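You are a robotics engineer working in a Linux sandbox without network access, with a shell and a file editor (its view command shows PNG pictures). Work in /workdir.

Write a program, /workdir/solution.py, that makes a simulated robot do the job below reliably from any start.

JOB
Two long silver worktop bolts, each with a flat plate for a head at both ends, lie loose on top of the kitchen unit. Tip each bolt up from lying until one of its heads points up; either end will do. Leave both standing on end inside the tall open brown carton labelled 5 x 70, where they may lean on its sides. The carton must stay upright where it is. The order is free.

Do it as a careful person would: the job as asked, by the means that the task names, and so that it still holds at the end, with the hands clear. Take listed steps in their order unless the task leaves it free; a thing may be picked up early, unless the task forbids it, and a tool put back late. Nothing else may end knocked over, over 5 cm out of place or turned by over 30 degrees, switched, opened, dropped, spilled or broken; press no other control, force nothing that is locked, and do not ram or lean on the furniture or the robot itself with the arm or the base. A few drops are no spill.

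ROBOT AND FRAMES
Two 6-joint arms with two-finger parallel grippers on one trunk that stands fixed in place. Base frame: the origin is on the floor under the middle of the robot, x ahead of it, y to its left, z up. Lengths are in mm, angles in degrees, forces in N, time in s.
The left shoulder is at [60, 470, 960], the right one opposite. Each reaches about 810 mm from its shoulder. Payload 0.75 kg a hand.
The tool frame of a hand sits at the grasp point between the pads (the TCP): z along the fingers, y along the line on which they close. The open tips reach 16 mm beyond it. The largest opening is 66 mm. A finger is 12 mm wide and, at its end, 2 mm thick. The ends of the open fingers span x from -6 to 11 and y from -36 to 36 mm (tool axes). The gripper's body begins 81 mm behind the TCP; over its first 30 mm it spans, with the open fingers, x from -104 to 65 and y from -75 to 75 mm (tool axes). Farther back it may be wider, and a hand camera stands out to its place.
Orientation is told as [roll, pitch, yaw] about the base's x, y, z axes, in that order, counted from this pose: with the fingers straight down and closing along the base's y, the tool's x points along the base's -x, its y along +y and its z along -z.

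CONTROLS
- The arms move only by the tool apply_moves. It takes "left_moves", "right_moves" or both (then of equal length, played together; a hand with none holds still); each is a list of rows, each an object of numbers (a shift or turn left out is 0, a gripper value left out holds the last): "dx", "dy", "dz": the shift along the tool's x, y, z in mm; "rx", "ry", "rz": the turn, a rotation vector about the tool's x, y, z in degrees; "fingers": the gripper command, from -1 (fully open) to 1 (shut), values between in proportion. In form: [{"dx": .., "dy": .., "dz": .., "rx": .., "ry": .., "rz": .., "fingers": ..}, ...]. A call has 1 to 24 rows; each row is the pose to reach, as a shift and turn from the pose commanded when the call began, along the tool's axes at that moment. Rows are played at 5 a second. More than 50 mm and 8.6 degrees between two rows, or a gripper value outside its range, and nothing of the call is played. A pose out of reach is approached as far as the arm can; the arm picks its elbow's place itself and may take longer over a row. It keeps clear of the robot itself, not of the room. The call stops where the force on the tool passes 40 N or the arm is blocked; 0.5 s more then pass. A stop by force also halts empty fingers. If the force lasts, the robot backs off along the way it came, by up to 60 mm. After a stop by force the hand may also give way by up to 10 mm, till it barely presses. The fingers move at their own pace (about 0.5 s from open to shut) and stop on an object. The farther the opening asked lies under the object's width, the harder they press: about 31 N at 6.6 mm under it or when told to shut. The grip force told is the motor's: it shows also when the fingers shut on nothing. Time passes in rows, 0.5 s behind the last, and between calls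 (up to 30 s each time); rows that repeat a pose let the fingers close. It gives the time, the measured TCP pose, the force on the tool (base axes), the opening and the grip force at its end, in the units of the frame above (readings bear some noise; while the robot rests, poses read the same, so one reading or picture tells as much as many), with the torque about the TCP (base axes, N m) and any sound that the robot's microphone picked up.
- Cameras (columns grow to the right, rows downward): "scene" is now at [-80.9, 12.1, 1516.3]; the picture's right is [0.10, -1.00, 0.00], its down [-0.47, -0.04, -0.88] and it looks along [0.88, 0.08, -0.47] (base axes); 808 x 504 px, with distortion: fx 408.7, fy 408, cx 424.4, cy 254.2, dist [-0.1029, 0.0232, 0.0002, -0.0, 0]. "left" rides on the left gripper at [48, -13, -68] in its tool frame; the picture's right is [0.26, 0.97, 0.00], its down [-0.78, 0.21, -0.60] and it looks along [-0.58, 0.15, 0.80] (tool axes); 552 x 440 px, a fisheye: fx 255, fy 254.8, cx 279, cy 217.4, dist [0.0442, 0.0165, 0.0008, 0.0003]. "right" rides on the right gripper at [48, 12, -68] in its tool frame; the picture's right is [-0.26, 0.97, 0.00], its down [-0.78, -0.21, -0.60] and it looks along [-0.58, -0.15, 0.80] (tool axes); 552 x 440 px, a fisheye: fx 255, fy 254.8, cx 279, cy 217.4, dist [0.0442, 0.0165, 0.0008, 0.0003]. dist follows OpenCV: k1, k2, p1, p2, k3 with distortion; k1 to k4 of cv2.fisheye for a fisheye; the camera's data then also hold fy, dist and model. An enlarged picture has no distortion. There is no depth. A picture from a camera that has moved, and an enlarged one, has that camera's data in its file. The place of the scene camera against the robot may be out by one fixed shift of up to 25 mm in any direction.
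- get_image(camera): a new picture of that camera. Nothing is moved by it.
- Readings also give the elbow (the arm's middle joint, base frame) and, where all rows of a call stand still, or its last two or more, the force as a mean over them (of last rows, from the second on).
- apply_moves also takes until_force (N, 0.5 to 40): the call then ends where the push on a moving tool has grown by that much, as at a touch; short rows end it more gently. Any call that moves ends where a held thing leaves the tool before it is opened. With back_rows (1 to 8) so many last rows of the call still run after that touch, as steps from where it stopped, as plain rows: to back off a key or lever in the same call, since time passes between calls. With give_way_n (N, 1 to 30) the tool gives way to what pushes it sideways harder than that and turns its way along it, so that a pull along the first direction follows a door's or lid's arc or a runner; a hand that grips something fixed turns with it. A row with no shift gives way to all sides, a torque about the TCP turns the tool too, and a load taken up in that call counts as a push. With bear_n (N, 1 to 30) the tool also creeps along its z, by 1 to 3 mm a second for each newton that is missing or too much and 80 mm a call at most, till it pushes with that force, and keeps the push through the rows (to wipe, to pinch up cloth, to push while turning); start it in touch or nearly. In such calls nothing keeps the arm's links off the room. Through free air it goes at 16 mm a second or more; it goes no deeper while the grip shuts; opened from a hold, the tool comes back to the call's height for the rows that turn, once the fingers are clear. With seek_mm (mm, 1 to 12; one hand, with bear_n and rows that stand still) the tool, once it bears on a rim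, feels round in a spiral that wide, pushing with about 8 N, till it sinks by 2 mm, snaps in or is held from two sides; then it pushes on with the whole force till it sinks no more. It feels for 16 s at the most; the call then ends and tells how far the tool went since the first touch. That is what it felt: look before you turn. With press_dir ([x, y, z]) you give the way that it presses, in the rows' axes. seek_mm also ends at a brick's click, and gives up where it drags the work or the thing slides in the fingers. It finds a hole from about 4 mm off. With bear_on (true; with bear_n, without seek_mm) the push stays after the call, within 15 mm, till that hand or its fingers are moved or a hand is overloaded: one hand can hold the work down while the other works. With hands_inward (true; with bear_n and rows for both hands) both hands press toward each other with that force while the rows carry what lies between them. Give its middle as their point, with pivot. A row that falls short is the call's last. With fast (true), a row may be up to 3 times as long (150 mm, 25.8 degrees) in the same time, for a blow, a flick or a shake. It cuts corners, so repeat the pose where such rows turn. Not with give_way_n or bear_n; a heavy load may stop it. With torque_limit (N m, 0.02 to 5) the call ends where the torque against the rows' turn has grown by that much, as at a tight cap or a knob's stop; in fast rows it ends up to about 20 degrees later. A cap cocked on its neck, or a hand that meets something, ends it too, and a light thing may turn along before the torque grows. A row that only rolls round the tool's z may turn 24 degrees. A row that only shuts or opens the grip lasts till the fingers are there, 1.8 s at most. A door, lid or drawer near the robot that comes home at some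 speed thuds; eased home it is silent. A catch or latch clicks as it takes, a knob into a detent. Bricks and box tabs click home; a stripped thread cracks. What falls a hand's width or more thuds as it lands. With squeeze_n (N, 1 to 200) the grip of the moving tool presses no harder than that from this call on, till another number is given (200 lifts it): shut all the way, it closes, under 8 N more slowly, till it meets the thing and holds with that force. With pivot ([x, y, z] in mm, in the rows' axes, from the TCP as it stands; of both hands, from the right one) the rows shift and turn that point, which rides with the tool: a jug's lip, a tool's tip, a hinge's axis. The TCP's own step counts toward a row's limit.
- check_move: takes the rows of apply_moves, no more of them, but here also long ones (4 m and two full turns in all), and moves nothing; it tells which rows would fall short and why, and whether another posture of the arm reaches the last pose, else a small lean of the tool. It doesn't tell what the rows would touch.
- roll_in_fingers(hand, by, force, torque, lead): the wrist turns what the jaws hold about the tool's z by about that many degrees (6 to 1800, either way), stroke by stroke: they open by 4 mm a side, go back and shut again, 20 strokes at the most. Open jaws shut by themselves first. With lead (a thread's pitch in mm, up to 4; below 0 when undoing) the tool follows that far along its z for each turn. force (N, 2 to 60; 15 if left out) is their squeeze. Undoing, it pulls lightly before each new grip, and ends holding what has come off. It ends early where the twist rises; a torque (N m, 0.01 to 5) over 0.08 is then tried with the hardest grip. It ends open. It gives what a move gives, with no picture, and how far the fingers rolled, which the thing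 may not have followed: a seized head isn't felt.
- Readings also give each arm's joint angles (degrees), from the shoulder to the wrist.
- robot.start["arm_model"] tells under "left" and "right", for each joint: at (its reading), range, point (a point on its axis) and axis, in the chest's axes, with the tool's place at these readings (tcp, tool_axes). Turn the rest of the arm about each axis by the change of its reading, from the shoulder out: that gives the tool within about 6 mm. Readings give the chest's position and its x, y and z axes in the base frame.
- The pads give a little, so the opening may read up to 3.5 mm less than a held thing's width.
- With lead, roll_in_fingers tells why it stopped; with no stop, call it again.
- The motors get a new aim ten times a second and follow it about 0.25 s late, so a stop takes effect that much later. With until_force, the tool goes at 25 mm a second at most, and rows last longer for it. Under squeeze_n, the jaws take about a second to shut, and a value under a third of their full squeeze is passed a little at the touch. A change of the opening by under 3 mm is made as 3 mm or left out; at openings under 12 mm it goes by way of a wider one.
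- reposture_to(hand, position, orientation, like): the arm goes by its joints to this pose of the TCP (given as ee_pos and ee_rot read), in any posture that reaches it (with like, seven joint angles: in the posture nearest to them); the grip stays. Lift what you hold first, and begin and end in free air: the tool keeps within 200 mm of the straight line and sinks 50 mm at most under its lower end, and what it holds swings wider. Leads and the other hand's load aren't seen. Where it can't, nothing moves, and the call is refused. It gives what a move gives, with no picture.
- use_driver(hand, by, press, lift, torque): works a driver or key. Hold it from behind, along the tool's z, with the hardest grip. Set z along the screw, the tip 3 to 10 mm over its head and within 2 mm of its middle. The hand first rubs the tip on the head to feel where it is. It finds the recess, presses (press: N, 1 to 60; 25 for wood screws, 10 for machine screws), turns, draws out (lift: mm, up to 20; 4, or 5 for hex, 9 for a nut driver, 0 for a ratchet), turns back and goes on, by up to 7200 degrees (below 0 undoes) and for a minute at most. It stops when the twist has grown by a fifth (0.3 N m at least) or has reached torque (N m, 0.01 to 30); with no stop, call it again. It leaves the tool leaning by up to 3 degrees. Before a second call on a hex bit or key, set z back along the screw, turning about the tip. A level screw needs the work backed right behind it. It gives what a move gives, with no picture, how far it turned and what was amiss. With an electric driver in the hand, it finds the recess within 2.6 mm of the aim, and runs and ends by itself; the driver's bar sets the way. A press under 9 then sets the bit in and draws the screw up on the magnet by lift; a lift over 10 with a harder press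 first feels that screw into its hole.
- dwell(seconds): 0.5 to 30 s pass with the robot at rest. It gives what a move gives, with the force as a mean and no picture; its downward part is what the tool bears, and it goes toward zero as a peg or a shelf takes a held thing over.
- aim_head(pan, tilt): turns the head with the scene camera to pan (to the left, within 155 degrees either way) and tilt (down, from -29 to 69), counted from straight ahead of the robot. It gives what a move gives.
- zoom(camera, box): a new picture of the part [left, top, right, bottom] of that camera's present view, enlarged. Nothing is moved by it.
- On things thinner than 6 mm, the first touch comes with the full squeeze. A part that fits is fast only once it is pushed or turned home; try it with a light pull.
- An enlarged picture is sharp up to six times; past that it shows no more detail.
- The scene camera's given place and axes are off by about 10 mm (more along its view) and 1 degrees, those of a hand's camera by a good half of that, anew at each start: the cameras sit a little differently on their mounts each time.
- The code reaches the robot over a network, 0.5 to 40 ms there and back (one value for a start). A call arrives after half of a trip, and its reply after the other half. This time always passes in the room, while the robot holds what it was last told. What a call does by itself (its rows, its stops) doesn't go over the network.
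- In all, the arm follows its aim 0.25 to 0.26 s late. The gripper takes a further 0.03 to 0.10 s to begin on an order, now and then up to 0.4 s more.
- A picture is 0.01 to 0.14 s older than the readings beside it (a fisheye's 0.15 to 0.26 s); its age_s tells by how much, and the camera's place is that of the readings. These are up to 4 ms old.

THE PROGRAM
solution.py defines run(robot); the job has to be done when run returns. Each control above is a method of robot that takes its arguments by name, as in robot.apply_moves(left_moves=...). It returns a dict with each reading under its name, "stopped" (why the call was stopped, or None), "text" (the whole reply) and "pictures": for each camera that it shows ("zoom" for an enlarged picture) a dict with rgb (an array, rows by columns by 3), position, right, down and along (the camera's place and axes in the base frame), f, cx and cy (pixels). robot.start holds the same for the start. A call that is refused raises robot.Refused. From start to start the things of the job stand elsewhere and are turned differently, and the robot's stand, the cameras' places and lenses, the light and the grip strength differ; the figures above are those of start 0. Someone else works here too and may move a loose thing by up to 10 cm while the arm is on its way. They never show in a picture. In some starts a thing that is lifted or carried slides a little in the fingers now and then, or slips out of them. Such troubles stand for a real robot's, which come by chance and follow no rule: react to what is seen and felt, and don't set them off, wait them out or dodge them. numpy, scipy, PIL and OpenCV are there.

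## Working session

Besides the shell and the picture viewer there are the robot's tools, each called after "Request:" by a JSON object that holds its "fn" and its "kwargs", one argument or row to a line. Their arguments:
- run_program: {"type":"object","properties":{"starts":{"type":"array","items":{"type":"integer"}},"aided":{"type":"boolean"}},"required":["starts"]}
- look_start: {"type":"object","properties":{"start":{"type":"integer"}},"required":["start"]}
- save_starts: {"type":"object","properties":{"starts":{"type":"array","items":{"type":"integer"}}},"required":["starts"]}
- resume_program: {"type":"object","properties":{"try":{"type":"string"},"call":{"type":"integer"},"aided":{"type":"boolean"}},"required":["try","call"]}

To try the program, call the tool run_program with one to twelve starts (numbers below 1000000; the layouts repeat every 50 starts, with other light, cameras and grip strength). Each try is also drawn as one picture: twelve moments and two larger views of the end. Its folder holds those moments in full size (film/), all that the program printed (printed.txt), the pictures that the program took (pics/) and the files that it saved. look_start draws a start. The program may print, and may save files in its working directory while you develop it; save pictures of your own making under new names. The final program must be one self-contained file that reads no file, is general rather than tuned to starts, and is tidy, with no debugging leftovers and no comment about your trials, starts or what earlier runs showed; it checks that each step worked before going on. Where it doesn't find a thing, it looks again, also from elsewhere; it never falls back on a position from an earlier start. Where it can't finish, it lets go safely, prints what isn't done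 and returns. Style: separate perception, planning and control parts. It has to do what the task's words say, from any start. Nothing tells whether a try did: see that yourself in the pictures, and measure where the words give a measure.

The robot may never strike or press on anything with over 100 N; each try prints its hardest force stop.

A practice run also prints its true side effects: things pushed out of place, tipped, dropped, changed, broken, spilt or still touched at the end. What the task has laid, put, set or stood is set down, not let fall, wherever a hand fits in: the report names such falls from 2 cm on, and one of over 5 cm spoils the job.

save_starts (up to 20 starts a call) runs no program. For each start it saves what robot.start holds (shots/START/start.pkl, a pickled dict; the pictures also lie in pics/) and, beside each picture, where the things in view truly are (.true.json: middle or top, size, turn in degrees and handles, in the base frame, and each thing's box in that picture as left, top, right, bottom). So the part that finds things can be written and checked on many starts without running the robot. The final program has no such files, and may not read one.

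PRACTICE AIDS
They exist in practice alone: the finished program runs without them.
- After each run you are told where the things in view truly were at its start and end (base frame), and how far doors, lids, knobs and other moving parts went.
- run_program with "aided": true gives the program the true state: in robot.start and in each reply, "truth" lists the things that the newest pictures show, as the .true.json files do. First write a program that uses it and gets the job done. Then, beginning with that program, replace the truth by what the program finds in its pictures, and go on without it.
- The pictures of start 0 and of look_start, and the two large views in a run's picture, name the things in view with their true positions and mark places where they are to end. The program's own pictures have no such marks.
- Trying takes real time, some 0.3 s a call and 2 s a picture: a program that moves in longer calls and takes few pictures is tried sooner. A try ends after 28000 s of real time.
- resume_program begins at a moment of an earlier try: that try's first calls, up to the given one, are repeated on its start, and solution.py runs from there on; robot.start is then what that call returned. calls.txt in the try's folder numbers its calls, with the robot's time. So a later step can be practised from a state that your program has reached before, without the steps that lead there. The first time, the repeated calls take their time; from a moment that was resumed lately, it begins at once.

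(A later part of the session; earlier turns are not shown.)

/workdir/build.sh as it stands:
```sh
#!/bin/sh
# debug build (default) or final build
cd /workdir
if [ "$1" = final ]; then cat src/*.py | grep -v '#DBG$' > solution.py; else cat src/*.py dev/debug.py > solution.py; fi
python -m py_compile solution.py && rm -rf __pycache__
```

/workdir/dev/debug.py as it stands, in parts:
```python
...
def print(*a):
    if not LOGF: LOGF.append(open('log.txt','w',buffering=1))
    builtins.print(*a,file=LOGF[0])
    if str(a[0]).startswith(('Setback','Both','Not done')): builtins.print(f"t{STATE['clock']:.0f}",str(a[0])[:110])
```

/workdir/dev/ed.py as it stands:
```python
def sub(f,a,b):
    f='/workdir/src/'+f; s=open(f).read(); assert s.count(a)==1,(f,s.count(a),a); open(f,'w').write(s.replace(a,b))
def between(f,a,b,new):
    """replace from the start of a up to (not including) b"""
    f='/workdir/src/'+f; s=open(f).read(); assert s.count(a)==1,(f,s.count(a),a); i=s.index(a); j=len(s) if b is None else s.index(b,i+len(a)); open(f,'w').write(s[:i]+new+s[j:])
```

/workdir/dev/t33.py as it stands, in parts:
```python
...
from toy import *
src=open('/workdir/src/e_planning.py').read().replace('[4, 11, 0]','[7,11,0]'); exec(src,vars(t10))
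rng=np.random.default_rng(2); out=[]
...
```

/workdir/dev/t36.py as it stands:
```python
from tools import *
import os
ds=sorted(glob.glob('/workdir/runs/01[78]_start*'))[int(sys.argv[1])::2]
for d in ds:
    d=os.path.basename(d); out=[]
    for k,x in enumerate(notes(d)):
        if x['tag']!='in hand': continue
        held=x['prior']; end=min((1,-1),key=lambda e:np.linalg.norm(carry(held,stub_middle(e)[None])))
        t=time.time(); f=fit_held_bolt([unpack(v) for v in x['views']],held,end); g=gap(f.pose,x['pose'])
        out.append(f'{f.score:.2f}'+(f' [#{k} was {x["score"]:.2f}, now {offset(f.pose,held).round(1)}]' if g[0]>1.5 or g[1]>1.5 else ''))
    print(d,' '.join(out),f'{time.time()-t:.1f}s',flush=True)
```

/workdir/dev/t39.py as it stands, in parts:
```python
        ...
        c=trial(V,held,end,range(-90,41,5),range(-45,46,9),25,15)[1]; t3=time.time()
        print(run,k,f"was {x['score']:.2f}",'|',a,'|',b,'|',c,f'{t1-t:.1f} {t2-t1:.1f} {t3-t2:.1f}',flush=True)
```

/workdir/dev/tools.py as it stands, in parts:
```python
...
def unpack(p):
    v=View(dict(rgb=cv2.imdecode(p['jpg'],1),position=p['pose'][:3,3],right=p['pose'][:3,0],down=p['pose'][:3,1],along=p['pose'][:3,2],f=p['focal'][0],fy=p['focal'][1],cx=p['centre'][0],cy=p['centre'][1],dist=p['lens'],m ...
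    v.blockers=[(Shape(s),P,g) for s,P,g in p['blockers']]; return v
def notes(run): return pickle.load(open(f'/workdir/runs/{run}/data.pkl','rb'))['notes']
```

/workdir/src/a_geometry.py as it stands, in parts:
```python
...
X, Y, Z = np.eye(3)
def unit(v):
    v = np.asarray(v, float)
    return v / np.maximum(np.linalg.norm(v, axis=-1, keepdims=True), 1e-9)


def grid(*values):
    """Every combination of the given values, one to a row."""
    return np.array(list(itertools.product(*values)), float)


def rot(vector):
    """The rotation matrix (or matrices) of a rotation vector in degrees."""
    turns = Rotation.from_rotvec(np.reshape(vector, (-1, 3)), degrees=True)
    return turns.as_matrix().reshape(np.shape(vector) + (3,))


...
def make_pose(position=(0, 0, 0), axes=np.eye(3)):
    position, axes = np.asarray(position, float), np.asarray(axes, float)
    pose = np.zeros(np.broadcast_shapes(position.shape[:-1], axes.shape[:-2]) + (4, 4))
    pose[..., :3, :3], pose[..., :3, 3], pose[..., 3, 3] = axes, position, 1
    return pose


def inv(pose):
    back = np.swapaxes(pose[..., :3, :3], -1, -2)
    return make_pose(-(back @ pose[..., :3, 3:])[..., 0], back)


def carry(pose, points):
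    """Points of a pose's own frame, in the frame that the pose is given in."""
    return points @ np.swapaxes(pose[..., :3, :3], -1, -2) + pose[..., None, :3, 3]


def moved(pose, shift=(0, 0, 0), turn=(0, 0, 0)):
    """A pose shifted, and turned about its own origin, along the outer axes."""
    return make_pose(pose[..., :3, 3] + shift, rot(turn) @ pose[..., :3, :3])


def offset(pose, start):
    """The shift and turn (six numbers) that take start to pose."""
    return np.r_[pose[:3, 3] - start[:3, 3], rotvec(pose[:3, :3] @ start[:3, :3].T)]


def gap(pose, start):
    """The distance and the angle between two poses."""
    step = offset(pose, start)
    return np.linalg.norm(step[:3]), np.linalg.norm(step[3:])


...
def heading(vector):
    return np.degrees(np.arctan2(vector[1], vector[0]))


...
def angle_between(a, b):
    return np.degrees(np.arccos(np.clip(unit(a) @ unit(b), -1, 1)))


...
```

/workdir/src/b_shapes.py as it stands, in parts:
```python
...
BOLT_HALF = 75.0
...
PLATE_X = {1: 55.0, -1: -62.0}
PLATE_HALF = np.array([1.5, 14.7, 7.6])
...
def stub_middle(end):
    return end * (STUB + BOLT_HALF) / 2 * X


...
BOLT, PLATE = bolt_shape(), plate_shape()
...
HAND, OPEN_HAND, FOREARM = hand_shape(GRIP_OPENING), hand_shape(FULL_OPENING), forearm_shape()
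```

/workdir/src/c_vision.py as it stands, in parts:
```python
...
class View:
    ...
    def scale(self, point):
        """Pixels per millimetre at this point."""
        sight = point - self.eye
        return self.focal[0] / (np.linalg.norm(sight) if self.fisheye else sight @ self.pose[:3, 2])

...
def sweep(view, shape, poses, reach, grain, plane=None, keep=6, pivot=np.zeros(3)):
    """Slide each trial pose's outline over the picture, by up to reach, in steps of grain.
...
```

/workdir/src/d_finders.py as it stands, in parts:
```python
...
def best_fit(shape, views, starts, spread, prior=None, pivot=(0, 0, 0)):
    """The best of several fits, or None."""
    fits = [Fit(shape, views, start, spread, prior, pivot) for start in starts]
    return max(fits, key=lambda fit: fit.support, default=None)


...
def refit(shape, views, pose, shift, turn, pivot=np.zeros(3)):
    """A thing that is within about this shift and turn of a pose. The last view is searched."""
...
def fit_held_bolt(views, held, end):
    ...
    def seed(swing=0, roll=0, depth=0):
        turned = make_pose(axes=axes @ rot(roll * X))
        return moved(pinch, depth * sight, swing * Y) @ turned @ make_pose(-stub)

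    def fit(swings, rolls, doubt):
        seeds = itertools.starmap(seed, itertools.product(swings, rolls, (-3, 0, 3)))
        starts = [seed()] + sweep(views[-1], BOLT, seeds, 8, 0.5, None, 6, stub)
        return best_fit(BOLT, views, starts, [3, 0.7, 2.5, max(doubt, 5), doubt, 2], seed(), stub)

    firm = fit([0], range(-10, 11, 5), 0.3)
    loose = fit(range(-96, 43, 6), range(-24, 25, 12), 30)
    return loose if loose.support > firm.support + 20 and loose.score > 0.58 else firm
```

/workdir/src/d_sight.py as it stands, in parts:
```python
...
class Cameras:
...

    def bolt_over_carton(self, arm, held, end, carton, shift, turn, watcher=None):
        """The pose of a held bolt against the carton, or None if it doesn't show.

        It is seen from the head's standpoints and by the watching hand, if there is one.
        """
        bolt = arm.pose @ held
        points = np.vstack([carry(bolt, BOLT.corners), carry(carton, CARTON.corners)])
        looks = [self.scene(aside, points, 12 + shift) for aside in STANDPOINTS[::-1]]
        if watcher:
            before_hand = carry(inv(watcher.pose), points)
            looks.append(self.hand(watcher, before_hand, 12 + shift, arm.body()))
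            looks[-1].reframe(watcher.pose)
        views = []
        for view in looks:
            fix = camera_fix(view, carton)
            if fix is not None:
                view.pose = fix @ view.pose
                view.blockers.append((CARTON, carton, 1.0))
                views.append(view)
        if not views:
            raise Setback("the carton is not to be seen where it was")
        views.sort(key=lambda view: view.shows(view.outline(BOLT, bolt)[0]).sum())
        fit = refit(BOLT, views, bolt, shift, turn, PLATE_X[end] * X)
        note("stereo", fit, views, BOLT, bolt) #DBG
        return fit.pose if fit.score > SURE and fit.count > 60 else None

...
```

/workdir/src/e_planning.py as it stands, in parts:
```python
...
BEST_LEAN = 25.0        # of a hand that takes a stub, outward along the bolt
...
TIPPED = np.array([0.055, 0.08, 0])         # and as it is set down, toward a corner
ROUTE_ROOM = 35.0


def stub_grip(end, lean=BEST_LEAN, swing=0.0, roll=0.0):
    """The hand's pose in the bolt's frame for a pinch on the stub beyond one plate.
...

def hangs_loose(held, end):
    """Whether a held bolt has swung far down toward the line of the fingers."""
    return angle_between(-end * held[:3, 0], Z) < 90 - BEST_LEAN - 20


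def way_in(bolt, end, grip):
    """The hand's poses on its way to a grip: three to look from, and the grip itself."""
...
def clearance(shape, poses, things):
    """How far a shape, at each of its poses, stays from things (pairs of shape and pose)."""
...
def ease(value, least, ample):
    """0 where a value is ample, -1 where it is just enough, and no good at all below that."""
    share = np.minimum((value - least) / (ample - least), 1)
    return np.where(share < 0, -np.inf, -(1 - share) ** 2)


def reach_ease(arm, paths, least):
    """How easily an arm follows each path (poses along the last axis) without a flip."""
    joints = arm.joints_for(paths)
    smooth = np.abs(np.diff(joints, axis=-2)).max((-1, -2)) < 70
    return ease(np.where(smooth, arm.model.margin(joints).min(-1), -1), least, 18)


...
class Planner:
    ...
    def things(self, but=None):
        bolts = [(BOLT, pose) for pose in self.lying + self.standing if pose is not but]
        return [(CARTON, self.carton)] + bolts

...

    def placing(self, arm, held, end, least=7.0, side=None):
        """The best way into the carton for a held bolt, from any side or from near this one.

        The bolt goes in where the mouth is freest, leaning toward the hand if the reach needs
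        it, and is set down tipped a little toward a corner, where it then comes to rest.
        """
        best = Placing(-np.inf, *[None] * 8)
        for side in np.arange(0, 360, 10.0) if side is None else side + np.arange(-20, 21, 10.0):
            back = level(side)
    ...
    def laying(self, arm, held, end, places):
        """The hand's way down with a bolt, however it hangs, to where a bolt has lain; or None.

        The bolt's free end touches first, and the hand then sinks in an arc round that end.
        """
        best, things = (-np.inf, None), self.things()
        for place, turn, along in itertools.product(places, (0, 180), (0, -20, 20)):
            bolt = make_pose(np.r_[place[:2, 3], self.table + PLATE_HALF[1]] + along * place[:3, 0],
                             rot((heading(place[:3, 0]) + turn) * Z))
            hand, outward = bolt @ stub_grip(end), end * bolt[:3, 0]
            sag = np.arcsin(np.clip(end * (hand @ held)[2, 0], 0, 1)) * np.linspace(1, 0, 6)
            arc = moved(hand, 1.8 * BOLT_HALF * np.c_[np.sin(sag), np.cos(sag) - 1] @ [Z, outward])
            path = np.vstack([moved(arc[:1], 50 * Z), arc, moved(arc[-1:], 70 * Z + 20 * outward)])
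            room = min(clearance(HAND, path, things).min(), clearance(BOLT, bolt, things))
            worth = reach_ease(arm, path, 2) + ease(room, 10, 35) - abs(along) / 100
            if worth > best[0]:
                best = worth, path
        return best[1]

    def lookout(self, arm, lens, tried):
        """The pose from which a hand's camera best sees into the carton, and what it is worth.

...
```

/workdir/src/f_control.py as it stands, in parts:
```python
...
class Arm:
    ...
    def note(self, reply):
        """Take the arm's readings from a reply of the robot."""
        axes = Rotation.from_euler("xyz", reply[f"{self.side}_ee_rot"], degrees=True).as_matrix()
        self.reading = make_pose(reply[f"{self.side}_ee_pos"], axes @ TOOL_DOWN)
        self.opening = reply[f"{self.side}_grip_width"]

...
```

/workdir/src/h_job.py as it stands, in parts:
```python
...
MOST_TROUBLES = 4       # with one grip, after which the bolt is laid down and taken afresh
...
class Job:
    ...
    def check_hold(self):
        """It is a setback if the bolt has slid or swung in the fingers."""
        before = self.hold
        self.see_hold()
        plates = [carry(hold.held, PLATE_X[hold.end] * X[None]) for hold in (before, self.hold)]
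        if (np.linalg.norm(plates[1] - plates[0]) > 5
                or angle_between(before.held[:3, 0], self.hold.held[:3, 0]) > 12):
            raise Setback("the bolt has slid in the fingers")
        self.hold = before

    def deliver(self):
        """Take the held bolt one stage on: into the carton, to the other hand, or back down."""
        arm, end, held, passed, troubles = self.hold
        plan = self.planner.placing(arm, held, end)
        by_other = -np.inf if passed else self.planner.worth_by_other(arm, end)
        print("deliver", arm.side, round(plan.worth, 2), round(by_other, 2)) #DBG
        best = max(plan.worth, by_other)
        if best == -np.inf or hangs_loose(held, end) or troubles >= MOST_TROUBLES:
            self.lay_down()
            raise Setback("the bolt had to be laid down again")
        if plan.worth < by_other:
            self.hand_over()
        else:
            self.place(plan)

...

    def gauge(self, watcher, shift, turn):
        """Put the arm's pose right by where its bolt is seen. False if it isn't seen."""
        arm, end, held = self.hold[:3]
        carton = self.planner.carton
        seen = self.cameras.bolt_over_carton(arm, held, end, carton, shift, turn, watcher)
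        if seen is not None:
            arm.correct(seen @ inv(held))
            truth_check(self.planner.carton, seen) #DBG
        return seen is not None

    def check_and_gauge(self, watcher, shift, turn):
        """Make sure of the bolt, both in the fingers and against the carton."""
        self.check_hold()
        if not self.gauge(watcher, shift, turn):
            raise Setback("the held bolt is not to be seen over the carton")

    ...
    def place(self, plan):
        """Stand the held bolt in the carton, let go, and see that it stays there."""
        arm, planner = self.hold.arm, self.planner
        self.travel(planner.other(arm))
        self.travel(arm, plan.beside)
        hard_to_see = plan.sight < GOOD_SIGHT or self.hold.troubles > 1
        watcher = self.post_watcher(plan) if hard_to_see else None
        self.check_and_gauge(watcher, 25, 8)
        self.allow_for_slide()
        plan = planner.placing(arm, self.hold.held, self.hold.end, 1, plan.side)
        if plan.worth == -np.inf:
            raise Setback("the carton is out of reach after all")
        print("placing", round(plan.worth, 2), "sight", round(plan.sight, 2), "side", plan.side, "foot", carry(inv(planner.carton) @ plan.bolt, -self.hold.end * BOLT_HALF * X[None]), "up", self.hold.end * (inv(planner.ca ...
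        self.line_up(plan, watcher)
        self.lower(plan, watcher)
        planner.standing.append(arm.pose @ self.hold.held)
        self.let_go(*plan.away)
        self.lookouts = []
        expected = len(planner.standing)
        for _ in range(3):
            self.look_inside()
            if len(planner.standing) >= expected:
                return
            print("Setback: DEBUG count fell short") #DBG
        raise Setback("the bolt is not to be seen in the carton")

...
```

```bash
cd /workdir/dev && grep -h 'stereo' ../runs/01[578]_start*/log.txt ../runs/021_start*/log.txt | awk '{for(i=1;i<=NF;i++) if($i=="stereo") print $(i+1)}' | sort | uniq -c | tr '\n' ' '; echo; cat > t40.py <<'EOF'
from tools import *
def wide(views,bolt,end,shift):
    pivot=PLATE_X[end]*X
    spot=make_pose(carry(bolt,pivot[None])[0]); sight=unit(spot[:3,3]-views[-1].eye)
    seeds=[moved(spot,d*sight,bolt[:3,:3]@t)@inv(spot)@bolt for t in grid([0],*[range(-15,16,3)]*2) for d in (-20,-10,0,10,20)]
    starts=sweep(views[-1],BOLT,seeds,shift+4,max(0.5,1.6/views[-1].scale(spot[:3,3])),None,8,pivot)
    return best_fit(BOLT,views,starts,[shift/2]*3+[10]*3,bolt,pivot)
for run in sys.argv[1:]:
    N=notes(run.replace('_','_start')); end=None
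    for k,x in enumerate(N):
        if x['tag']=='in hand':
            held=x['prior']; end=min((1,-1),key=lambda e:np.linalg.norm(carry(held,stub_middle(e)[None]))); first=True
        if x['tag']!='stereo' or not first: continue
        first=False
        V=[unpack(v) for v in x['views']]; P=x['prior']; out=[]
        for f in (lambda: refit(BOLT,V,P,25,8,PLATE_X[end]*X), lambda: refit(BOLT,V,P,25,16,PLATE_X[end]*X), lambda: wide(V,P,end,25)):
            t=time.time(); f=f(); out.append(f'{f.score:.2f}/{f.support:.0f} {offset(f.pose,P).round(0)} {time.time()-t:.1f}s')
        print(run,k,f"was {x['score']:.2f}",' | '.join(out),flush=True)
EOF
(python3 t40.py 021_29 > /tmp/a.txt &  python3 t40.py 021_53 021_11 > /tmp/b.txt; wait); cat /tmp/a.txt /tmp/b.txt
```

```text
      8 0.00       1 0.02       1 0.15       1 0.21       2 0.27       2 0.35       1 0.36       1 0.37       1 0.38       1 0.39       1 0.41       3 0.44       1 0.47       2 0.48       1 0.49       2 0.50       1 0.51       3 0.52       3 0.53       3 0.55       2 0.56       4 0.57       3 0.58       4 0.59       2 0.60       4 0.61       5 0.62       8 0.63       5 0.64       5 0.65       7 0.66      12 0.67      12 0.68      14 0.69      20 0.70      18 0.71      21 0.72      22 0.73      21 0.74      13 0.75      15 0.76      12 0.77       7 0.78       5 0.79       2 0.80       2 0.81       1 0.82       1 0.83       1 0.85 
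021_29 14 was 0.62 0.62/132 [ -0.   6.   9.   7.  -1. -12.] 1.2s | 0.69/162 [ -0.   6.   9.   7.  -1. -16.] 1.1s | 0.69/162 [ -0.   6.   9.   7.  -1. -16.] 1.6s
021_29 19 was 0.72 0.73/165 [-3.  2.  1.  0.  1. -3.] 1.3s | 0.73/165 [-3.  2.  1.  0.  1. -3.] 1.1s | 0.73/165 [-3.  2.  1.  0.  1. -3.] 1.8s
021_29 42 was 0.35 0.35/16 [  4. -14.   6.  -7.   1.   6.] 1.1s | 0.76/128 [ -0. -11.   7. -12.   3.  15.] 1.0s | 0.59/85 [  5. -12.   3. -12.   2.  11.] 1.5s
021_29 48 was 0.35 0.35/15 [  5. -14.   5.  -6.   2.   7.] 1.1s | 0.75/127 [  1. -11.   5. -12.   4.  16.] 1.0s | 0.38/24 [  3. -11.   4. -14.  -4.   0.] 1.5s
021_29 56 was 0.44 0.44/65 [  1. -13.   3.  -8.  -1.   5.] 1.1s | 0.70/175 [  2. -11.   4. -12.   4.  16.] 1.0s | 0.61/139 [  2. -11.   4. -11.   3.  12.] 1.5s
021_29 64 was 0.36 0.36/27 [ 5. -7.  2. -7. -3.  3.] 1.2s | 0.70/177 [  2. -11.   4. -11.   4.  15.] 1.1s | 0.67/165 [  2. -11.   4. -11.   3.  14.] 1.5s
021_29 78 was 0.76 0.76/132 [0. 0. 0. 0. 1. 6.] 1.0s | 0.76/134 [0. 0. 0. 0. 1. 6.] 1.0s | 0.76/134 [0. 0. 0. 0. 1. 6.] 1.5s
021_29 83 was 0.68 0.74/119 [ 0. -0. -0. -0.  1.  5.] 1.1s | 0.75/121 [ 0. -0. -0. -0.  1.  5.] 1.0s | 0.75/120 [ 0. -0.  0. -0.  1.  5.] 1.6s
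021_53 29 was 0.66 0.66/180 [  3.  -0. -10.   3.   1.   5.] 1.3s | 0.64/175 [  5.   0. -11.   3.   2.   7.] 1.2s | 0.66/183 [  3.  -0. -10.   3.   1.   6.] 1.6s
021_53 34 was 0.68 0.72/191 [-2. -3.  1. -1. -1.  4.] 1.4s | 0.72/191 [-2. -3.  1. -1. -1.  4.] 1.2s | 0.72/192 [-2. -3.  1. -1. -1.  4.] 1.8s
021_53 39 was 0.69 0.70/184 [ 2. -1. -1.  0. -0.  3.] 1.2s | 0.71/186 [ 2. -1. -1.  0. -0.  3.] 1.2s | 0.71/186 [ 2. -1. -1.  0. -0.  3.] 1.9s
021_11 22 was 0.67 0.67/98 [-10.  -4.  -1.  -3.  -1.  -3.] 1.0s | 0.60/80 [-10.  -4.  -1.  -4.  -1.  -3.] 0.8s | 0.67/99 [-10.  -4.  -1.  -3.  -1.  -3.] 1.3s
021_11 28 was 0.67 0.68/71 [ 3. -1. -0.  2. -0. -0.] 0.7s | 0.68/71 [ 3. -2. -0.  2. -0. -0.] 0.7s | 0.68/71 [ 3. -2. -0.  2. -0. -0.] 1.3s
021_11 55 was 0.75 0.75/83 [ 3. -6. -6.  0.  1.  0.] 0.8s | 0.76/85 [ 3. -6. -6.  0.  1. -2.] 0.8s | 0.76/85 [ 3. -6. -6.  0.  1. -2.] 1.2s
021_11 61 was 0.65 0.68/153 [ 3. -3.  1.  1. -0. -3.] 1.6s | 0.68/153 [ 3. -3.  1.  1. -1. -3.] 1.4s | 0.68/153 [ 3. -3.  1.  1. -1. -3.] 2.4s
```

```bash
cd /workdir/dev && cat > /tmp/e1.py <<'EOF'
from ed import *
sub('d_finders.py','''    def fit(swings, rolls, doubt):
        seeds = itertools.starmap(seed, itertools.product(swings, rolls, (-3, 0, 3)))
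        starts = [seed()] + sweep(views[-1], BOLT, seeds, 8, 0.5, None, 6, stub)
        return best_fit(BOLT, views, starts, [3, 0.7, 2.5, max(doubt, 5), doubt, 2], seed(), stub)

    firm = fit([0], range(-10, 11, 5), 0.3)
    loose = fit(range(-96, 43, 6), range(-24, 25, 12), 30)
''','''    def fit(swings, rolls, turns):
        seeds = itertools.starmap(seed, itertools.product(swings, rolls, (-3, 0, 3)))
        starts = [seed()] + sweep(views[-1], BOLT, seeds, 8, 0.5, None, 8, stub)
        return best_fit(BOLT, views, starts, [3, 0.7, 2.5, *turns], seed(), stub)

    firm = fit([0], range(-10, 11, 5), (5, 0.3, 2))
    loose = fit(range(-90, 41, 5), range(-45, 46, 9), (25, 20, 12))
''')
sub('d_sight.py','''    def bolt_over_carton(self, arm, held, end, carton, shift, turn, watcher=None):''','''    def bolt_over_carton(self, arm, held, end, carton, shift, turns, watcher=None):''')
sub('d_sight.py','''        fit = refit(BOLT, views, bolt, shift, turn, PLATE_X[end] * X)
        note("stereo"''','''        fit = max((refit(BOLT, views, bolt, shift, turn, PLATE_X[end] * X) for turn in turns),
                  key=lambda fit: fit.support)
        note("stereo"''')
sub('h_job.py','''    def gauge(self, watcher, shift, turn):''','''    def gauge(self, watcher, shift, *turns):''')
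sub('h_job.py','''carton, shift, turn, watcher)''','''carton, shift, turns, watcher)''')
sub('h_job.py','''    def check_and_gauge(self, watcher, shift, turn):''','''    def check_and_gauge(self, watcher, shift, *turns):''')
sub('h_job.py','''        if not self.gauge(watcher, shift, turn):''','''        if not self.gauge(watcher, shift, *turns):''')
sub('h_job.py','''self.check_and_gauge(watcher, 25, 8)''','''self.check_and_gauge(watcher, 25, 8, 16)''')
sub('h_job.py','''        plates = [carry(hold.held, PLATE_X[hold.end] * X[None]) for hold in (before, self.hold)]
        if (np.linalg.norm(plates[1] - plates[0]) > 5
                or angle_between(before.held[:3, 0], self.hold.held[:3, 0]) > 12):
''','''        old, new = (hold.held @ make_pose(PLATE_X[hold.end] * X) for hold in (before, self.hold))
        if np.greater(gap(old, new), (5, 12)).any() or angle_between(old[:3, 0], new[:3, 0]) > 5:
''')
sub('h_job.py','''        plan = self.planner.placing(arm, held, end)
        by_other''','''        plan = self.planner.placing(arm, held, end, max(2, AMPLE_REACH - troubles))
        by_other''')
sub('h_job.py','''        best = max(plan.worth, by_other)
        if best == -np.inf or hangs_loose(held, end) or troubles >= MOST_TROUBLES:
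''','''        if max(plan.worth, by_other) == -np.inf or (troubles and troubles % MOST_TROUBLES == 0):
''')
sub('e_planning.py','''def hangs_loose(held, end):
    """Whether a held bolt has swung far down toward the line of the fingers."""
    return angle_between(-end * held[:3, 0], Z) < 90 - BEST_LEAN - 20


''','')
sub('e_planning.py','''least=7.0, side=None''','''least=AMPLE_REACH, side=None''')
sub('e_planning.py','''ROUTE_ROOM = 35.0
''','''ROUTE_ROOM = 35.0
AMPLE_REACH = 7.0       # degrees that the joints keep in hand for corrections over the carton
''')
between('e_planning.py','''        best, things = (-np.inf, None), self.things()
''','''        return best[1]

    def lookout''','''        best, things = (-np.inf, None), self.things()
        ways = grid((0, 180), (0, -9, 9), (0, -20, 20), (25, 20, 15, 30))
        for place, (turn, askew, along, lean) in itertools.product(places, ways):
            bolt = make_pose(np.r_[place[:2, 3], self.table + PLATE_HALF[1]] + along * place[:3, 0],
                             rot((heading(place[:3, 0]) + turn + askew) * Z))
            hand, outward = bolt @ stub_grip(end, lean), end * bolt[:3, 0]
            droop = end * (hand @ held)[2, 0]
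            sag = np.arcsin(np.clip(droop, 0, 1)) * np.linspace(1, 0, 6)
            arc = moved(hand, 1.8 * BOLT_HALF * np.c_[np.sin(sag), np.cos(sag) - 1] @ [Z, outward])
            path = np.vstack([moved(arc[:1], 50 * Z), arc, moved(arc[-1:], 70 * Z + 20 * outward)])
            worth = (reach_ease(arm, path, 2) - abs(along) / 100 - abs(askew) / 50
                     - abs(droop) + 4 * min(droop, 0))
            if worth > best[0]:
                room = min(clearance(HAND, path, things).min(), clearance(BOLT, bolt, things))
                best = max(best, (worth + ease(room, 10, 35), path), key=lambda way: way[0])
''')
EOF
cat ed.py; PYTHONPATH=. python3 /tmp/e1.py; cd ..; sed -n '/def laying/,/def lookout/p' src/e_planning.py; grep -v '#DBG$' src/*.py | awk -F: '{l=$0; sub(/^[^:]*:/,"",l); if (length(l)>100) print $1": "l}'
```

```text
def sub(f,a,b):
    f='/workdir/src/'+f; s=open(f).read(); assert s.count(a)==1,(f,s.count(a),a); open(f,'w').write(s.replace(a,b))
def between(f,a,b,new):
    """replace from the start of a up to (not including) b"""
    f='/workdir/src/'+f; s=open(f).read(); assert s.count(a)==1,(f,s.count(a),a); i=s.index(a); j=len(s) if b is None else s.index(b,i+len(a)); open(f,'w').write(s[:i]+new+s[j:])
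    def laying(self, arm, held, end, places):
        """The hand's way down with a bolt, however it hangs, to where a bolt has lain; or None.

        The bolt's free end touches first, and the hand then sinks in an arc round that end.
        """
        best, things = (-np.inf, None), self.things()
        ways = grid((0, 180), (0, -9, 9), (0, -20, 20), (25, 20, 15, 30))
        for place, (turn, askew, along, lean) in itertools.product(places, ways):
            bolt = make_pose(np.r_[place[:2, 3], self.table + PLATE_HALF[1]] + along * place[:3, 0],
                             rot((heading(place[:3, 0]) + turn + askew) * Z))
            hand, outward = bolt @ stub_grip(end, lean), end * bolt[:3, 0]
            droop = end * (hand @ held)[2, 0]
            sag = np.arcsin(np.clip(droop, 0, 1)) * np.linspace(1, 0, 6)
            arc = moved(hand, 1.8 * BOLT_HALF * np.c_[np.sin(sag), np.cos(sag) - 1] @ [Z, outward])
            path = np.vstack([moved(arc[:1], 50 * Z), arc, moved(arc[-1:], 70 * Z + 20 * outward)])
            worth = (reach_ease(arm, path, 2) - abs(along) / 100 - abs(askew) / 50
                     - abs(droop) + 4 * min(droop, 0))
            if worth > best[0]:
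                room = min(clearance(HAND, path, things).min(), clearance(BOLT, bolt, things))
                best = max(best, (worth + ease(room, 10, 35), path), key=lambda way: way[0])
        return best[1]

    def lookout(self, arm, lens, tried):
```

```bash
cd /workdir/dev && (python3 t36.py 0 > /tmp/a.txt & python3 t36.py 1 > /tmp/b.txt; wait); cat /tmp/a.txt /tmp/b.txt; cd .. && ./build.sh
```

```text
017_start26 0.72 0.67 0.68 0.67 0.66 0.73 0.61 0.69 0.77 0.76 0.69 0.69 1.8s
017_start68 0.73 0.75 0.72 0.76 0.74 0.63 0.74 0.78 0.74 0.77 1.7s
018_start29 0.70 0.73 0.69 1.8s
018_start51 0.78 0.75 0.68 0.75 0.74 0.74 1.8s
018_start53 0.77 0.58 0.77 [#15 was 0.60, now [-0.9 -0.2  1.4 11.4 -3.   5.8]] 0.77 0.65 0.74 0.61 0.73 [#59 was 0.61, now [-0.  -0.4  0.4 13.5  0.1  5.9]] 0.76 [#65 was 0.59, now [-0.1 -0.4  0.6 13.7 -0.   6. ]] 1.6s
018_start55 0.72 0.61 0.55 0.70 [#20 was 0.53, now [ -3.2  -0.1   6.9 -11.1  -6.2  -5.5]] 0.74 0.77 0.73 0.74 [#64 was 0.54, now [ -3.2   0.3   6.6 -13.4  -6.2  -6.7]] 0.73 [#69 was 0.58, now [ -3.4   0.3   6.9 -13.8  -6.2  -6.8]] 0.73 [#74 was 0.58, now [ -3.3   0.2   6.8 -13.   -6.4  -6.5]] 1.7s
018_start57 0.77 0.68 0.72 0.66 [#52 was 0.53, now [-0.2 -1.1 -3.2 13.   1.8  5.1]] 0.71 0.65 1.8s
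018_start59 0.73 0.74 0.77 0.79 0.70 0.80 0.79 1.8s
017_start28 0.74 0.74 0.76 0.73 0.72 0.68 0.68 0.68 1.8s
017_start74 0.64 0.70 0.64 0.61 0.61 [#37 was 0.75, now [ 1.   0.4 -0.9  2.6 -0.   1.2]] 0.67 0.57 0.76 0.73 0.70 [#75 was 0.56, now [ 3.6  1.2 -1.  16.8  2.6  8. ]] 0.67 [#80 was 0.56, now [ 7.2  1.6 -2.  15.7  4.3  7.5]] 0.62 0.69 0.66 1.7s
018_start50 0.78 0.81 0.81 0.77 0.68 0.72 0.72 0.72 1.8s
018_start52 0.84 0.80 0.78 0.75 0.68 0.80 0.81 0.79 1.7s
018_start54 0.77 0.80 0.76 0.69 0.68 0.66 0.63 0.65 0.80 0.65 0.75 [#93 was 0.63, now [-3.  -0.1  4.8 -8.1 -4.8 -4.1]] 0.78 [#113 was 0.51, now [ -9.1   0.1  14.3 -13.7 -13.1  -8.3]] 1.8s
018_start56 0.74 0.75 0.70 0.74 0.78 0.78 0.66 0.71 0.73 1.6s
018_start58 0.68 0.72 0.70 0.76 0.72 0.70 0.70 1.6s
018_start78 0.71 0.73 0.71 0.73 0.72 0.70 0.69 1.6s
```

Request:
{"fn": "run_program", "kwargs": {
  "starts": [29,53,60,62,63,64,65,66,67,69,70,71],
  "aided": true
}}

```text
start 29: the program ran to its end; ended at 326 s after 208 calls; force stops 0; side effects: none; picture: runs/022_start29/film.png
truly, at the start (base frame, mm): worktop bolt middle [383.0, -322.0, 953.0], turned -132.0 degrees; open box of five by seventy screws middle [371.0, -152.0, 1047.0], turned 97.0 degrees; worktop bolt middle [369.0, -8.0, 953.0], turned -65.0 degrees; brass screw middle [370.0, -523.0, 949.0], turned -90.0 degrees; hob unit top drawer middle [467.0, 592.0, 817.0], slid to 0.0 (shut 0.0, open 400.0)
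truly, at the end (base frame, mm): worktop bolt middle [388.0, -178.0, 1021.0], turned -33.0 degrees; open box of five by seventy screws middle [371.0, -152.0, 1047.0], turned 97.0 degrees; worktop bolt middle [381.0, -127.0, 1022.0], turned -130.0 degrees; brass screw middle [370.0, -523.0, 949.0], turned -90.0 degrees; hob unit top drawer middle [467.0, 592.0, 817.0], slid to 0.0 (shut 0.0, open 400.0)
truly, parts that move: hob unit top drawer slides from 0 (shut) to 400 (open) mm: 0 at the start, 0 to 0 on the way, 0 at the end; east base cupboard right door turns from 0 (shut) to 100 (open) degrees: 0 at the start, 0 to 0 on the way, 0 at the end; east base cupboard left door turns from 0 (shut) to 100 (open) degrees: 0 at the start, 0 to 0 on the way, 0 at the end
t165 Setback: the left arm stopped short: stopped in row 6 (left hand): the held thing left the tool; the commanded
t206 Setback: the left arm stopped short: stopped in row 6 (left hand): the held thing left the tool; the commanded
t326 Both bolts stand in the carton.

start 53: the program ran to its end; ended at 324 s after 201 calls; force stops 0; side effects: none; picture: runs/022_start53/film.png
truly, at the start (base frame, mm): worktop bolt middle [377.0, -164.0, 953.0], turned 47.0 degrees; open box of five by seventy screws middle [373.0, 48.0, 1047.0], turned 159.0 degrees; worktop bolt middle [367.0, 189.0, 954.0], turned -127.0 degrees; brass screw middle [370.0, -316.0, 949.0], turned -90.0 degrees
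truly, at the end (base frame, mm): worktop bolt middle [355.0, 68.0, 1021.0], turned 122.0 degrees; open box of five by seventy screws middle [373.0, 48.0, 1047.0], turned 159.0 degrees; worktop bolt middle [394.0, 56.0, 1021.0], turned -141.0 degrees; brass screw middle [370.0, -316.0, 949.0], turned -90.0 degrees
truly, parts that move: east base cupboard left door turns from 0 (shut) to 100 (open) degrees: 0 at the start, 0 to 0 on the way, 0 at the end; east base cupboard right door turns from 0 (shut) to 100 (open) degrees: 0 at the start, 0 to 0 on the way, 0 at the end
t29 Setback: the bolt is not where it was.
t324 Both bolts stand in the carton.

start 60: the program ran to its end; ended at 336 s after 218 calls; force stops 0; side effects: none; picture: runs/022_start60/film.png
truly, at the start (base frame, mm): worktop bolt middle [367.0, -161.0, 953.0], turned -55.0 degrees; open box of five by seventy screws middle [382.0, 11.0, 1047.0], turned 44.0 degrees; worktop bolt middle [385.0, 169.0, 953.0], turned -121.0 degrees; brass screw middle [370.0, -317.0, 949.0], turned -90.0 degrees
truly, at the end (base frame, mm): worktop bolt middle [409.0, 19.0, 1021.0], turned 0.0 degrees; open box of five by seventy screws middle [382.0, 11.0, 1047.0], turned 44.0 degrees; worktop bolt middle [377.0, -12.0, 1021.0], turned -105.0 degrees; brass screw middle [370.0, -317.0, 949.0], turned -90.0 degrees
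truly, parts that move: east base cupboard right door turns from 0 (shut) to 100 (open) degrees: 0 at the start, 0 to 0 on the way, 0 at the end; east base cupboard left door turns from 0 (shut) to 100 (open) degrees: 0 at the start, 0 to 0 on the way, 0 at the end
t31 Setback: the bolt is not where it was.
t83 Setback: the bolt has slid in the fingers.
t212 Setback: the bolt has slid in the fingers.
t336 Both bolts stand in the carton.

start 62: the program ran to its end; ended at 313 s after 193 calls; force stops 0; side effects: none; picture: runs/022_start62/film.png
truly, at the start (base frame, mm): worktop bolt middle [440.0, -186.0, 953.0], turned -109.0 degrees; open box of five by seventy screws middle [432.0, 42.0, 1047.0], turned 34.0 degrees; worktop bolt middle [421.0, 207.0, 953.0], turned 115.0 degrees; brass screw middle [420.0, -386.0, 949.0], turned -90.0 degrees
truly, at the end (base frame, mm): worktop bolt middle [423.0, 23.0, 1021.0], turned -108.0 degrees; open box of five by seventy screws middle [432.0, 42.0, 1047.0], turned 34.0 degrees; worktop bolt middle [460.0, 46.0, 1022.0], turned 161.0 degrees; brass screw middle [420.0, -386.0, 949.0], turned -90.0 degrees
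truly, parts that move: east base cupboard right door turns from 0 (shut) to 100 (open) degrees: 0 at the start, 0 to 0 on the way, 0 at the end
t312 Both bolts stand in the carton.

start 63: the program ran to its end; ended at 287 s after 183 calls; force stops 0; side effects: none; picture: runs/022_start63/film.png
truly, at the start (base frame, mm): worktop bolt middle [428.0, -118.0, 953.0], turned 98.0 degrees; open box of five by seventy screws middle [413.0, 33.0, 1048.0], turned -63.0 degrees; worktop bolt middle [419.0, 225.0, 953.0], turned 76.0 degrees; brass screw middle [420.0, -289.0, 949.0], turned -90.0 degrees
truly, at the end (base frame, mm): worktop bolt middle [412.0, 11.0, 1022.0], turned 50.0 degrees; open box of five by seventy screws middle [413.0, 33.0, 1048.0], turned -63.0 degrees; worktop bolt middle [390.0, 50.0, 1022.0], turned 0.0 degrees; brass screw middle [420.0, -289.0, 949.0], turned -90.0 degrees
truly, parts that move: east base cupboard left door turns from 0 (shut) to 100 (open) degrees: 0 at the start, 0 to 0 on the way, 0 at the end; east base cupboard right door turns from 0 (shut) to 100 (open) degrees: 0 at the start, 0 to 0 on the way, 0 at the end
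t43 Setback: the left arm stopped short: stopped in row 5 (left hand): the held thing left the tool; the commanded
t287 Both bolts stand in the carton.

start 64: the program ran to its end; ended at 254 s after 159 calls; force stops 0; side effects: none; picture: runs/022_start64/film.png
truly, at the start (base frame, mm): worktop bolt middle [448.0, -198.0, 953.0], turned 96.0 degrees; open box of five by seventy screws middle [413.0, -37.0, 1048.0], turned 114.0 degrees; worktop bolt middle [429.0, 107.0, 953.0], turned 52.0 degrees; brass screw middle [420.0, -342.0, 949.0], turned -90.0 degrees
truly, at the end (base frame, mm): worktop bolt middle [433.0, -56.0, 1022.0], turned 177.0 degrees; open box of five by seventy screws middle [413.0, -36.0, 1048.0], turned 114.0 degrees; worktop bolt middle [418.0, -12.0, 1022.0], turned 53.0 degrees; brass screw middle [420.0, -342.0, 949.0], turned -90.0 degrees
truly, parts that move: east base cupboard right door turns from 0 (shut) to 100 (open) degrees: 0 at the start, 0 to 0 on the way, 0 at the end; east base cupboard left door turns from 0 (shut) to 100 (open) degrees: 0 at the start, 0 to 0 on the way, 0 at the end
t254 Both bolts stand in the carton.

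start 65: the program ran to its end; ended at 254 s after 156 calls; force stops 0; side effects: none; picture: runs/022_start65/film.png
truly, at the start (base frame, mm): worktop bolt middle [405.0, -221.0, 953.0], turned 89.0 degrees; open box of five by seventy screws middle [373.0, 15.0, 1048.0], turned -61.0 degrees; worktop bolt middle [362.0, 158.0, 953.0], turned 69.0 degrees; brass screw middle [370.0, -316.0, 949.0], turned -90.0 degrees; hob unit top drawer middle [467.0, 642.0, 817.0], slid to 0.0 (shut 0.0, open 400.0)
truly, at the end (base frame, mm): worktop bolt middle [374.0, -8.0, 1022.0], turned 44.0 degrees; open box of five by seventy screws middle [373.0, 14.0, 1048.0], turned -61.0 degrees; worktop bolt middle [355.0, 26.0, 1022.0], turned -171.0 degrees; brass screw middle [370.0, -316.0, 949.0], turned -90.0 degrees; hob unit top drawer middle [467.0, 642.0, 817.0], slid to 0.0 (shut 0.0, open 400.0)
truly, parts that move: hob unit top drawer slides from 0 (shut) to 400 (open) mm: 0 at the start, 0 to 0 on the way, 0 at the end; east base cupboard right door turns from 0 (shut) to 100 (open) degrees: 0 at the start, 0 to 0 on the way, 0 at the end
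t254 Both bolts stand in the carton.

start 66: the program ran to its end; ended at 278 s after 179 calls; force stops 0; side effects: none; picture: runs/022_start66/film.png
truly, at the start (base frame, mm): worktop bolt middle [416.0, -109.0, 953.0], turned 118.0 degrees; open box of five by seventy screws middle [445.0, 49.0, 1047.0], turned -90.0 degrees; worktop bolt middle [407.0, 311.0, 953.0], turned 75.0 degrees; brass screw middle [420.0, -301.0, 949.0], turned -90.0 degrees
truly, at the end (base frame, mm): worktop bolt middle [434.0, 25.0, 1021.0], turned 31.0 degrees; open box of five by seventy screws middle [445.0, 49.0, 1047.0], turned -90.0 degrees; worktop bolt middle [438.0, 70.0, 1021.0], turned 151.0 degrees; brass screw middle [420.0, -301.0, 949.0], turned -90.0 degrees
truly, parts that move: hob unit top drawer slides from 0 (shut) to 400 (open) mm: 0 at the start, 0 to 0 on the way, 0 at the end; east base cupboard right door turns from 0 (shut) to 100 (open) degrees: 0 at the start, 0 to 0 on the way, 0 at the end
t278 Both bolts stand in the carton.

start 67: the program ran to its end; ended at 395 s after 271 calls; force stops 0; side effects: none; picture: runs/022_start67/film.png
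truly, at the start (base frame, mm): worktop bolt middle [369.0, -414.0, 953.0], turned 94.0 degrees; open box of five by seventy screws middle [373.0, -200.0, 1047.0], turned 179.0 degrees; worktop bolt middle [363.0, -72.0, 954.0], turned 121.0 degrees; brass screw middle [370.0, -552.0, 949.0], turned -90.0 degrees; hob unit top drawer middle [467.0, 592.0, 817.0], slid to 0.0 (shut 0.0, open 400.0)
truly, at the end (base frame, mm): worktop bolt middle [349.0, -188.0, 1021.0], turned -45.0 degrees; open box of five by seventy screws middle [373.0, -200.0, 1047.0], turned 179.0 degrees; worktop bolt middle [391.0, -190.0, 1021.0], turned 61.0 degrees; brass screw middle [370.0, -552.0, 949.0], turned -90.0 degrees; hob unit top drawer middle [467.0, 592.0, 817.0], slid to 0.0 (shut 0.0, open 400.0)
truly, parts that move: hob unit top drawer slides from 0 (shut) to 400 (open) mm: 0 at the start, 0 to 0 on the way, 0 at the end; east base cupboard right door turns from 0 (shut) to 100 (open) degrees: 0 at the start, 0 to 0 on the way, 0 at the end; east base cupboard left door turns from 0 (shut) to 100 (open) degrees: 0 at the start, 0 to 0 on the way, 0 at the end
t42 Setback: the right arm stopped short: stopped in row 5 (right hand): the held thing left the tool; the command
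t67 Setback: the bolt is not where it was.
t109 Setback: the right arm stopped short: stopped in row 11 (right hand): the held thing left the tool; the comman
t156 Setback: the bolt has slid in the fingers.
t299 Setback: the bolt has slid in the fingers.
t395 Both bolts stand in the carton.

start 69: the program ran to its end; ended at 257 s after 158 calls; force stops 0; side effects: none; picture: runs/022_start69/film.png
truly, at the start (base frame, mm): worktop bolt middle [460.0, -139.0, 953.0], turned -83.0 degrees; open box of five by seventy screws middle [438.0, 54.0, 1047.0], turned -40.0 degrees; worktop bolt middle [422.0, 199.0, 953.0], turned 56.0 degrees; brass screw middle [420.0, -271.0, 949.0], turned -90.0 degrees
truly, at the end (base frame, mm): worktop bolt middle [444.0, 33.0, 1021.0], turned -107.0 degrees; open box of five by seventy screws middle [438.0, 54.0, 1047.0], turned -39.0 degrees; worktop bolt middle [411.0, 62.0, 1021.0], turned -154.0 degrees; brass screw middle [420.0, -271.0, 949.0], turned -90.0 degrees
truly, parts that move: east base cupboard right door turns from 0 (shut) to 100 (open) degrees: 0 at the start, 0 to 0 on the way, 0 at the end
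t257 Both bolts stand in the carton.

start 70: the program ran to its end; ended at 262 s after 155 calls; force stops 0; side effects: none; picture: runs/022_start70/film.png
truly, at the start (base frame, mm): worktop bolt middle [406.0, -217.0, 954.0], turned 111.0 degrees; open box of five by seventy screws middle [449.0, -41.0, 1047.0], turned -103.0 degrees; worktop bolt middle [438.0, 195.0, 953.0], turned -117.0 degrees; brass screw middle [420.0, -383.0, 949.0], turned -90.0 degrees
truly, at the end (base frame, mm): worktop bolt middle [446.0, -20.0, 1021.0], turned -47.0 degrees; open box of five by seventy screws middle [449.0, -41.0, 1047.0], turned -103.0 degrees; worktop bolt middle [436.0, -60.0, 1021.0], turned 21.0 degrees; brass screw middle [420.0, -383.0, 949.0], turned -90.0 degrees
truly, parts that move: east base cupboard right door turns from 0 (shut) to 100 (open) degrees: 0 at the start, 0 to 0 on the way, 0 at the end; east base cupboard left door turns from 0 (shut) to 100 (open) degrees: 0 at the start, 0 to 0 on the way, 0 at the end
t262 Both bolts stand in the carton.

start 71: the program ran to its end; ended at 311 s after 203 calls; force stops 0; side effects: none; picture: runs/022_start71/film.png
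truly, at the start (base frame, mm): worktop bolt middle [446.0, -239.0, 953.0], turned 70.0 degrees; open box of five by seventy screws middle [429.0, -47.0, 1047.0], turned -154.0 degrees; worktop bolt middle [435.0, 97.0, 953.0], turned -54.0 degrees; brass screw middle [420.0, -456.0, 949.0], turned -90.0 degrees; hob unit top drawer middle [517.0, 592.0, 817.0], slid to 0.0 (shut 0.0, open 400.0)
truly, at the end (base frame, mm): worktop bolt middle [404.0, -49.0, 1021.0], turned -30.0 degrees; open box of five by seventy screws middle [429.0, -47.0, 1047.0], turned -154.0 degrees; worktop bolt middle [439.0, -21.0, 1021.0], turned -93.0 degrees; brass screw middle [420.0, -456.0, 949.0], turned -90.0 degrees; hob unit top drawer middle [517.0, 592.0, 817.0], slid to 0.0 (shut 0.0, open 400.0)
truly, parts that move: hob unit top drawer slides from 0 (shut) to 400 (open) mm: 0 at the start, 0 to 0 on the way, 0 at the end
t29 Setback: the bolt is not where it was.
t311 Both bolts stand in the carton.
```

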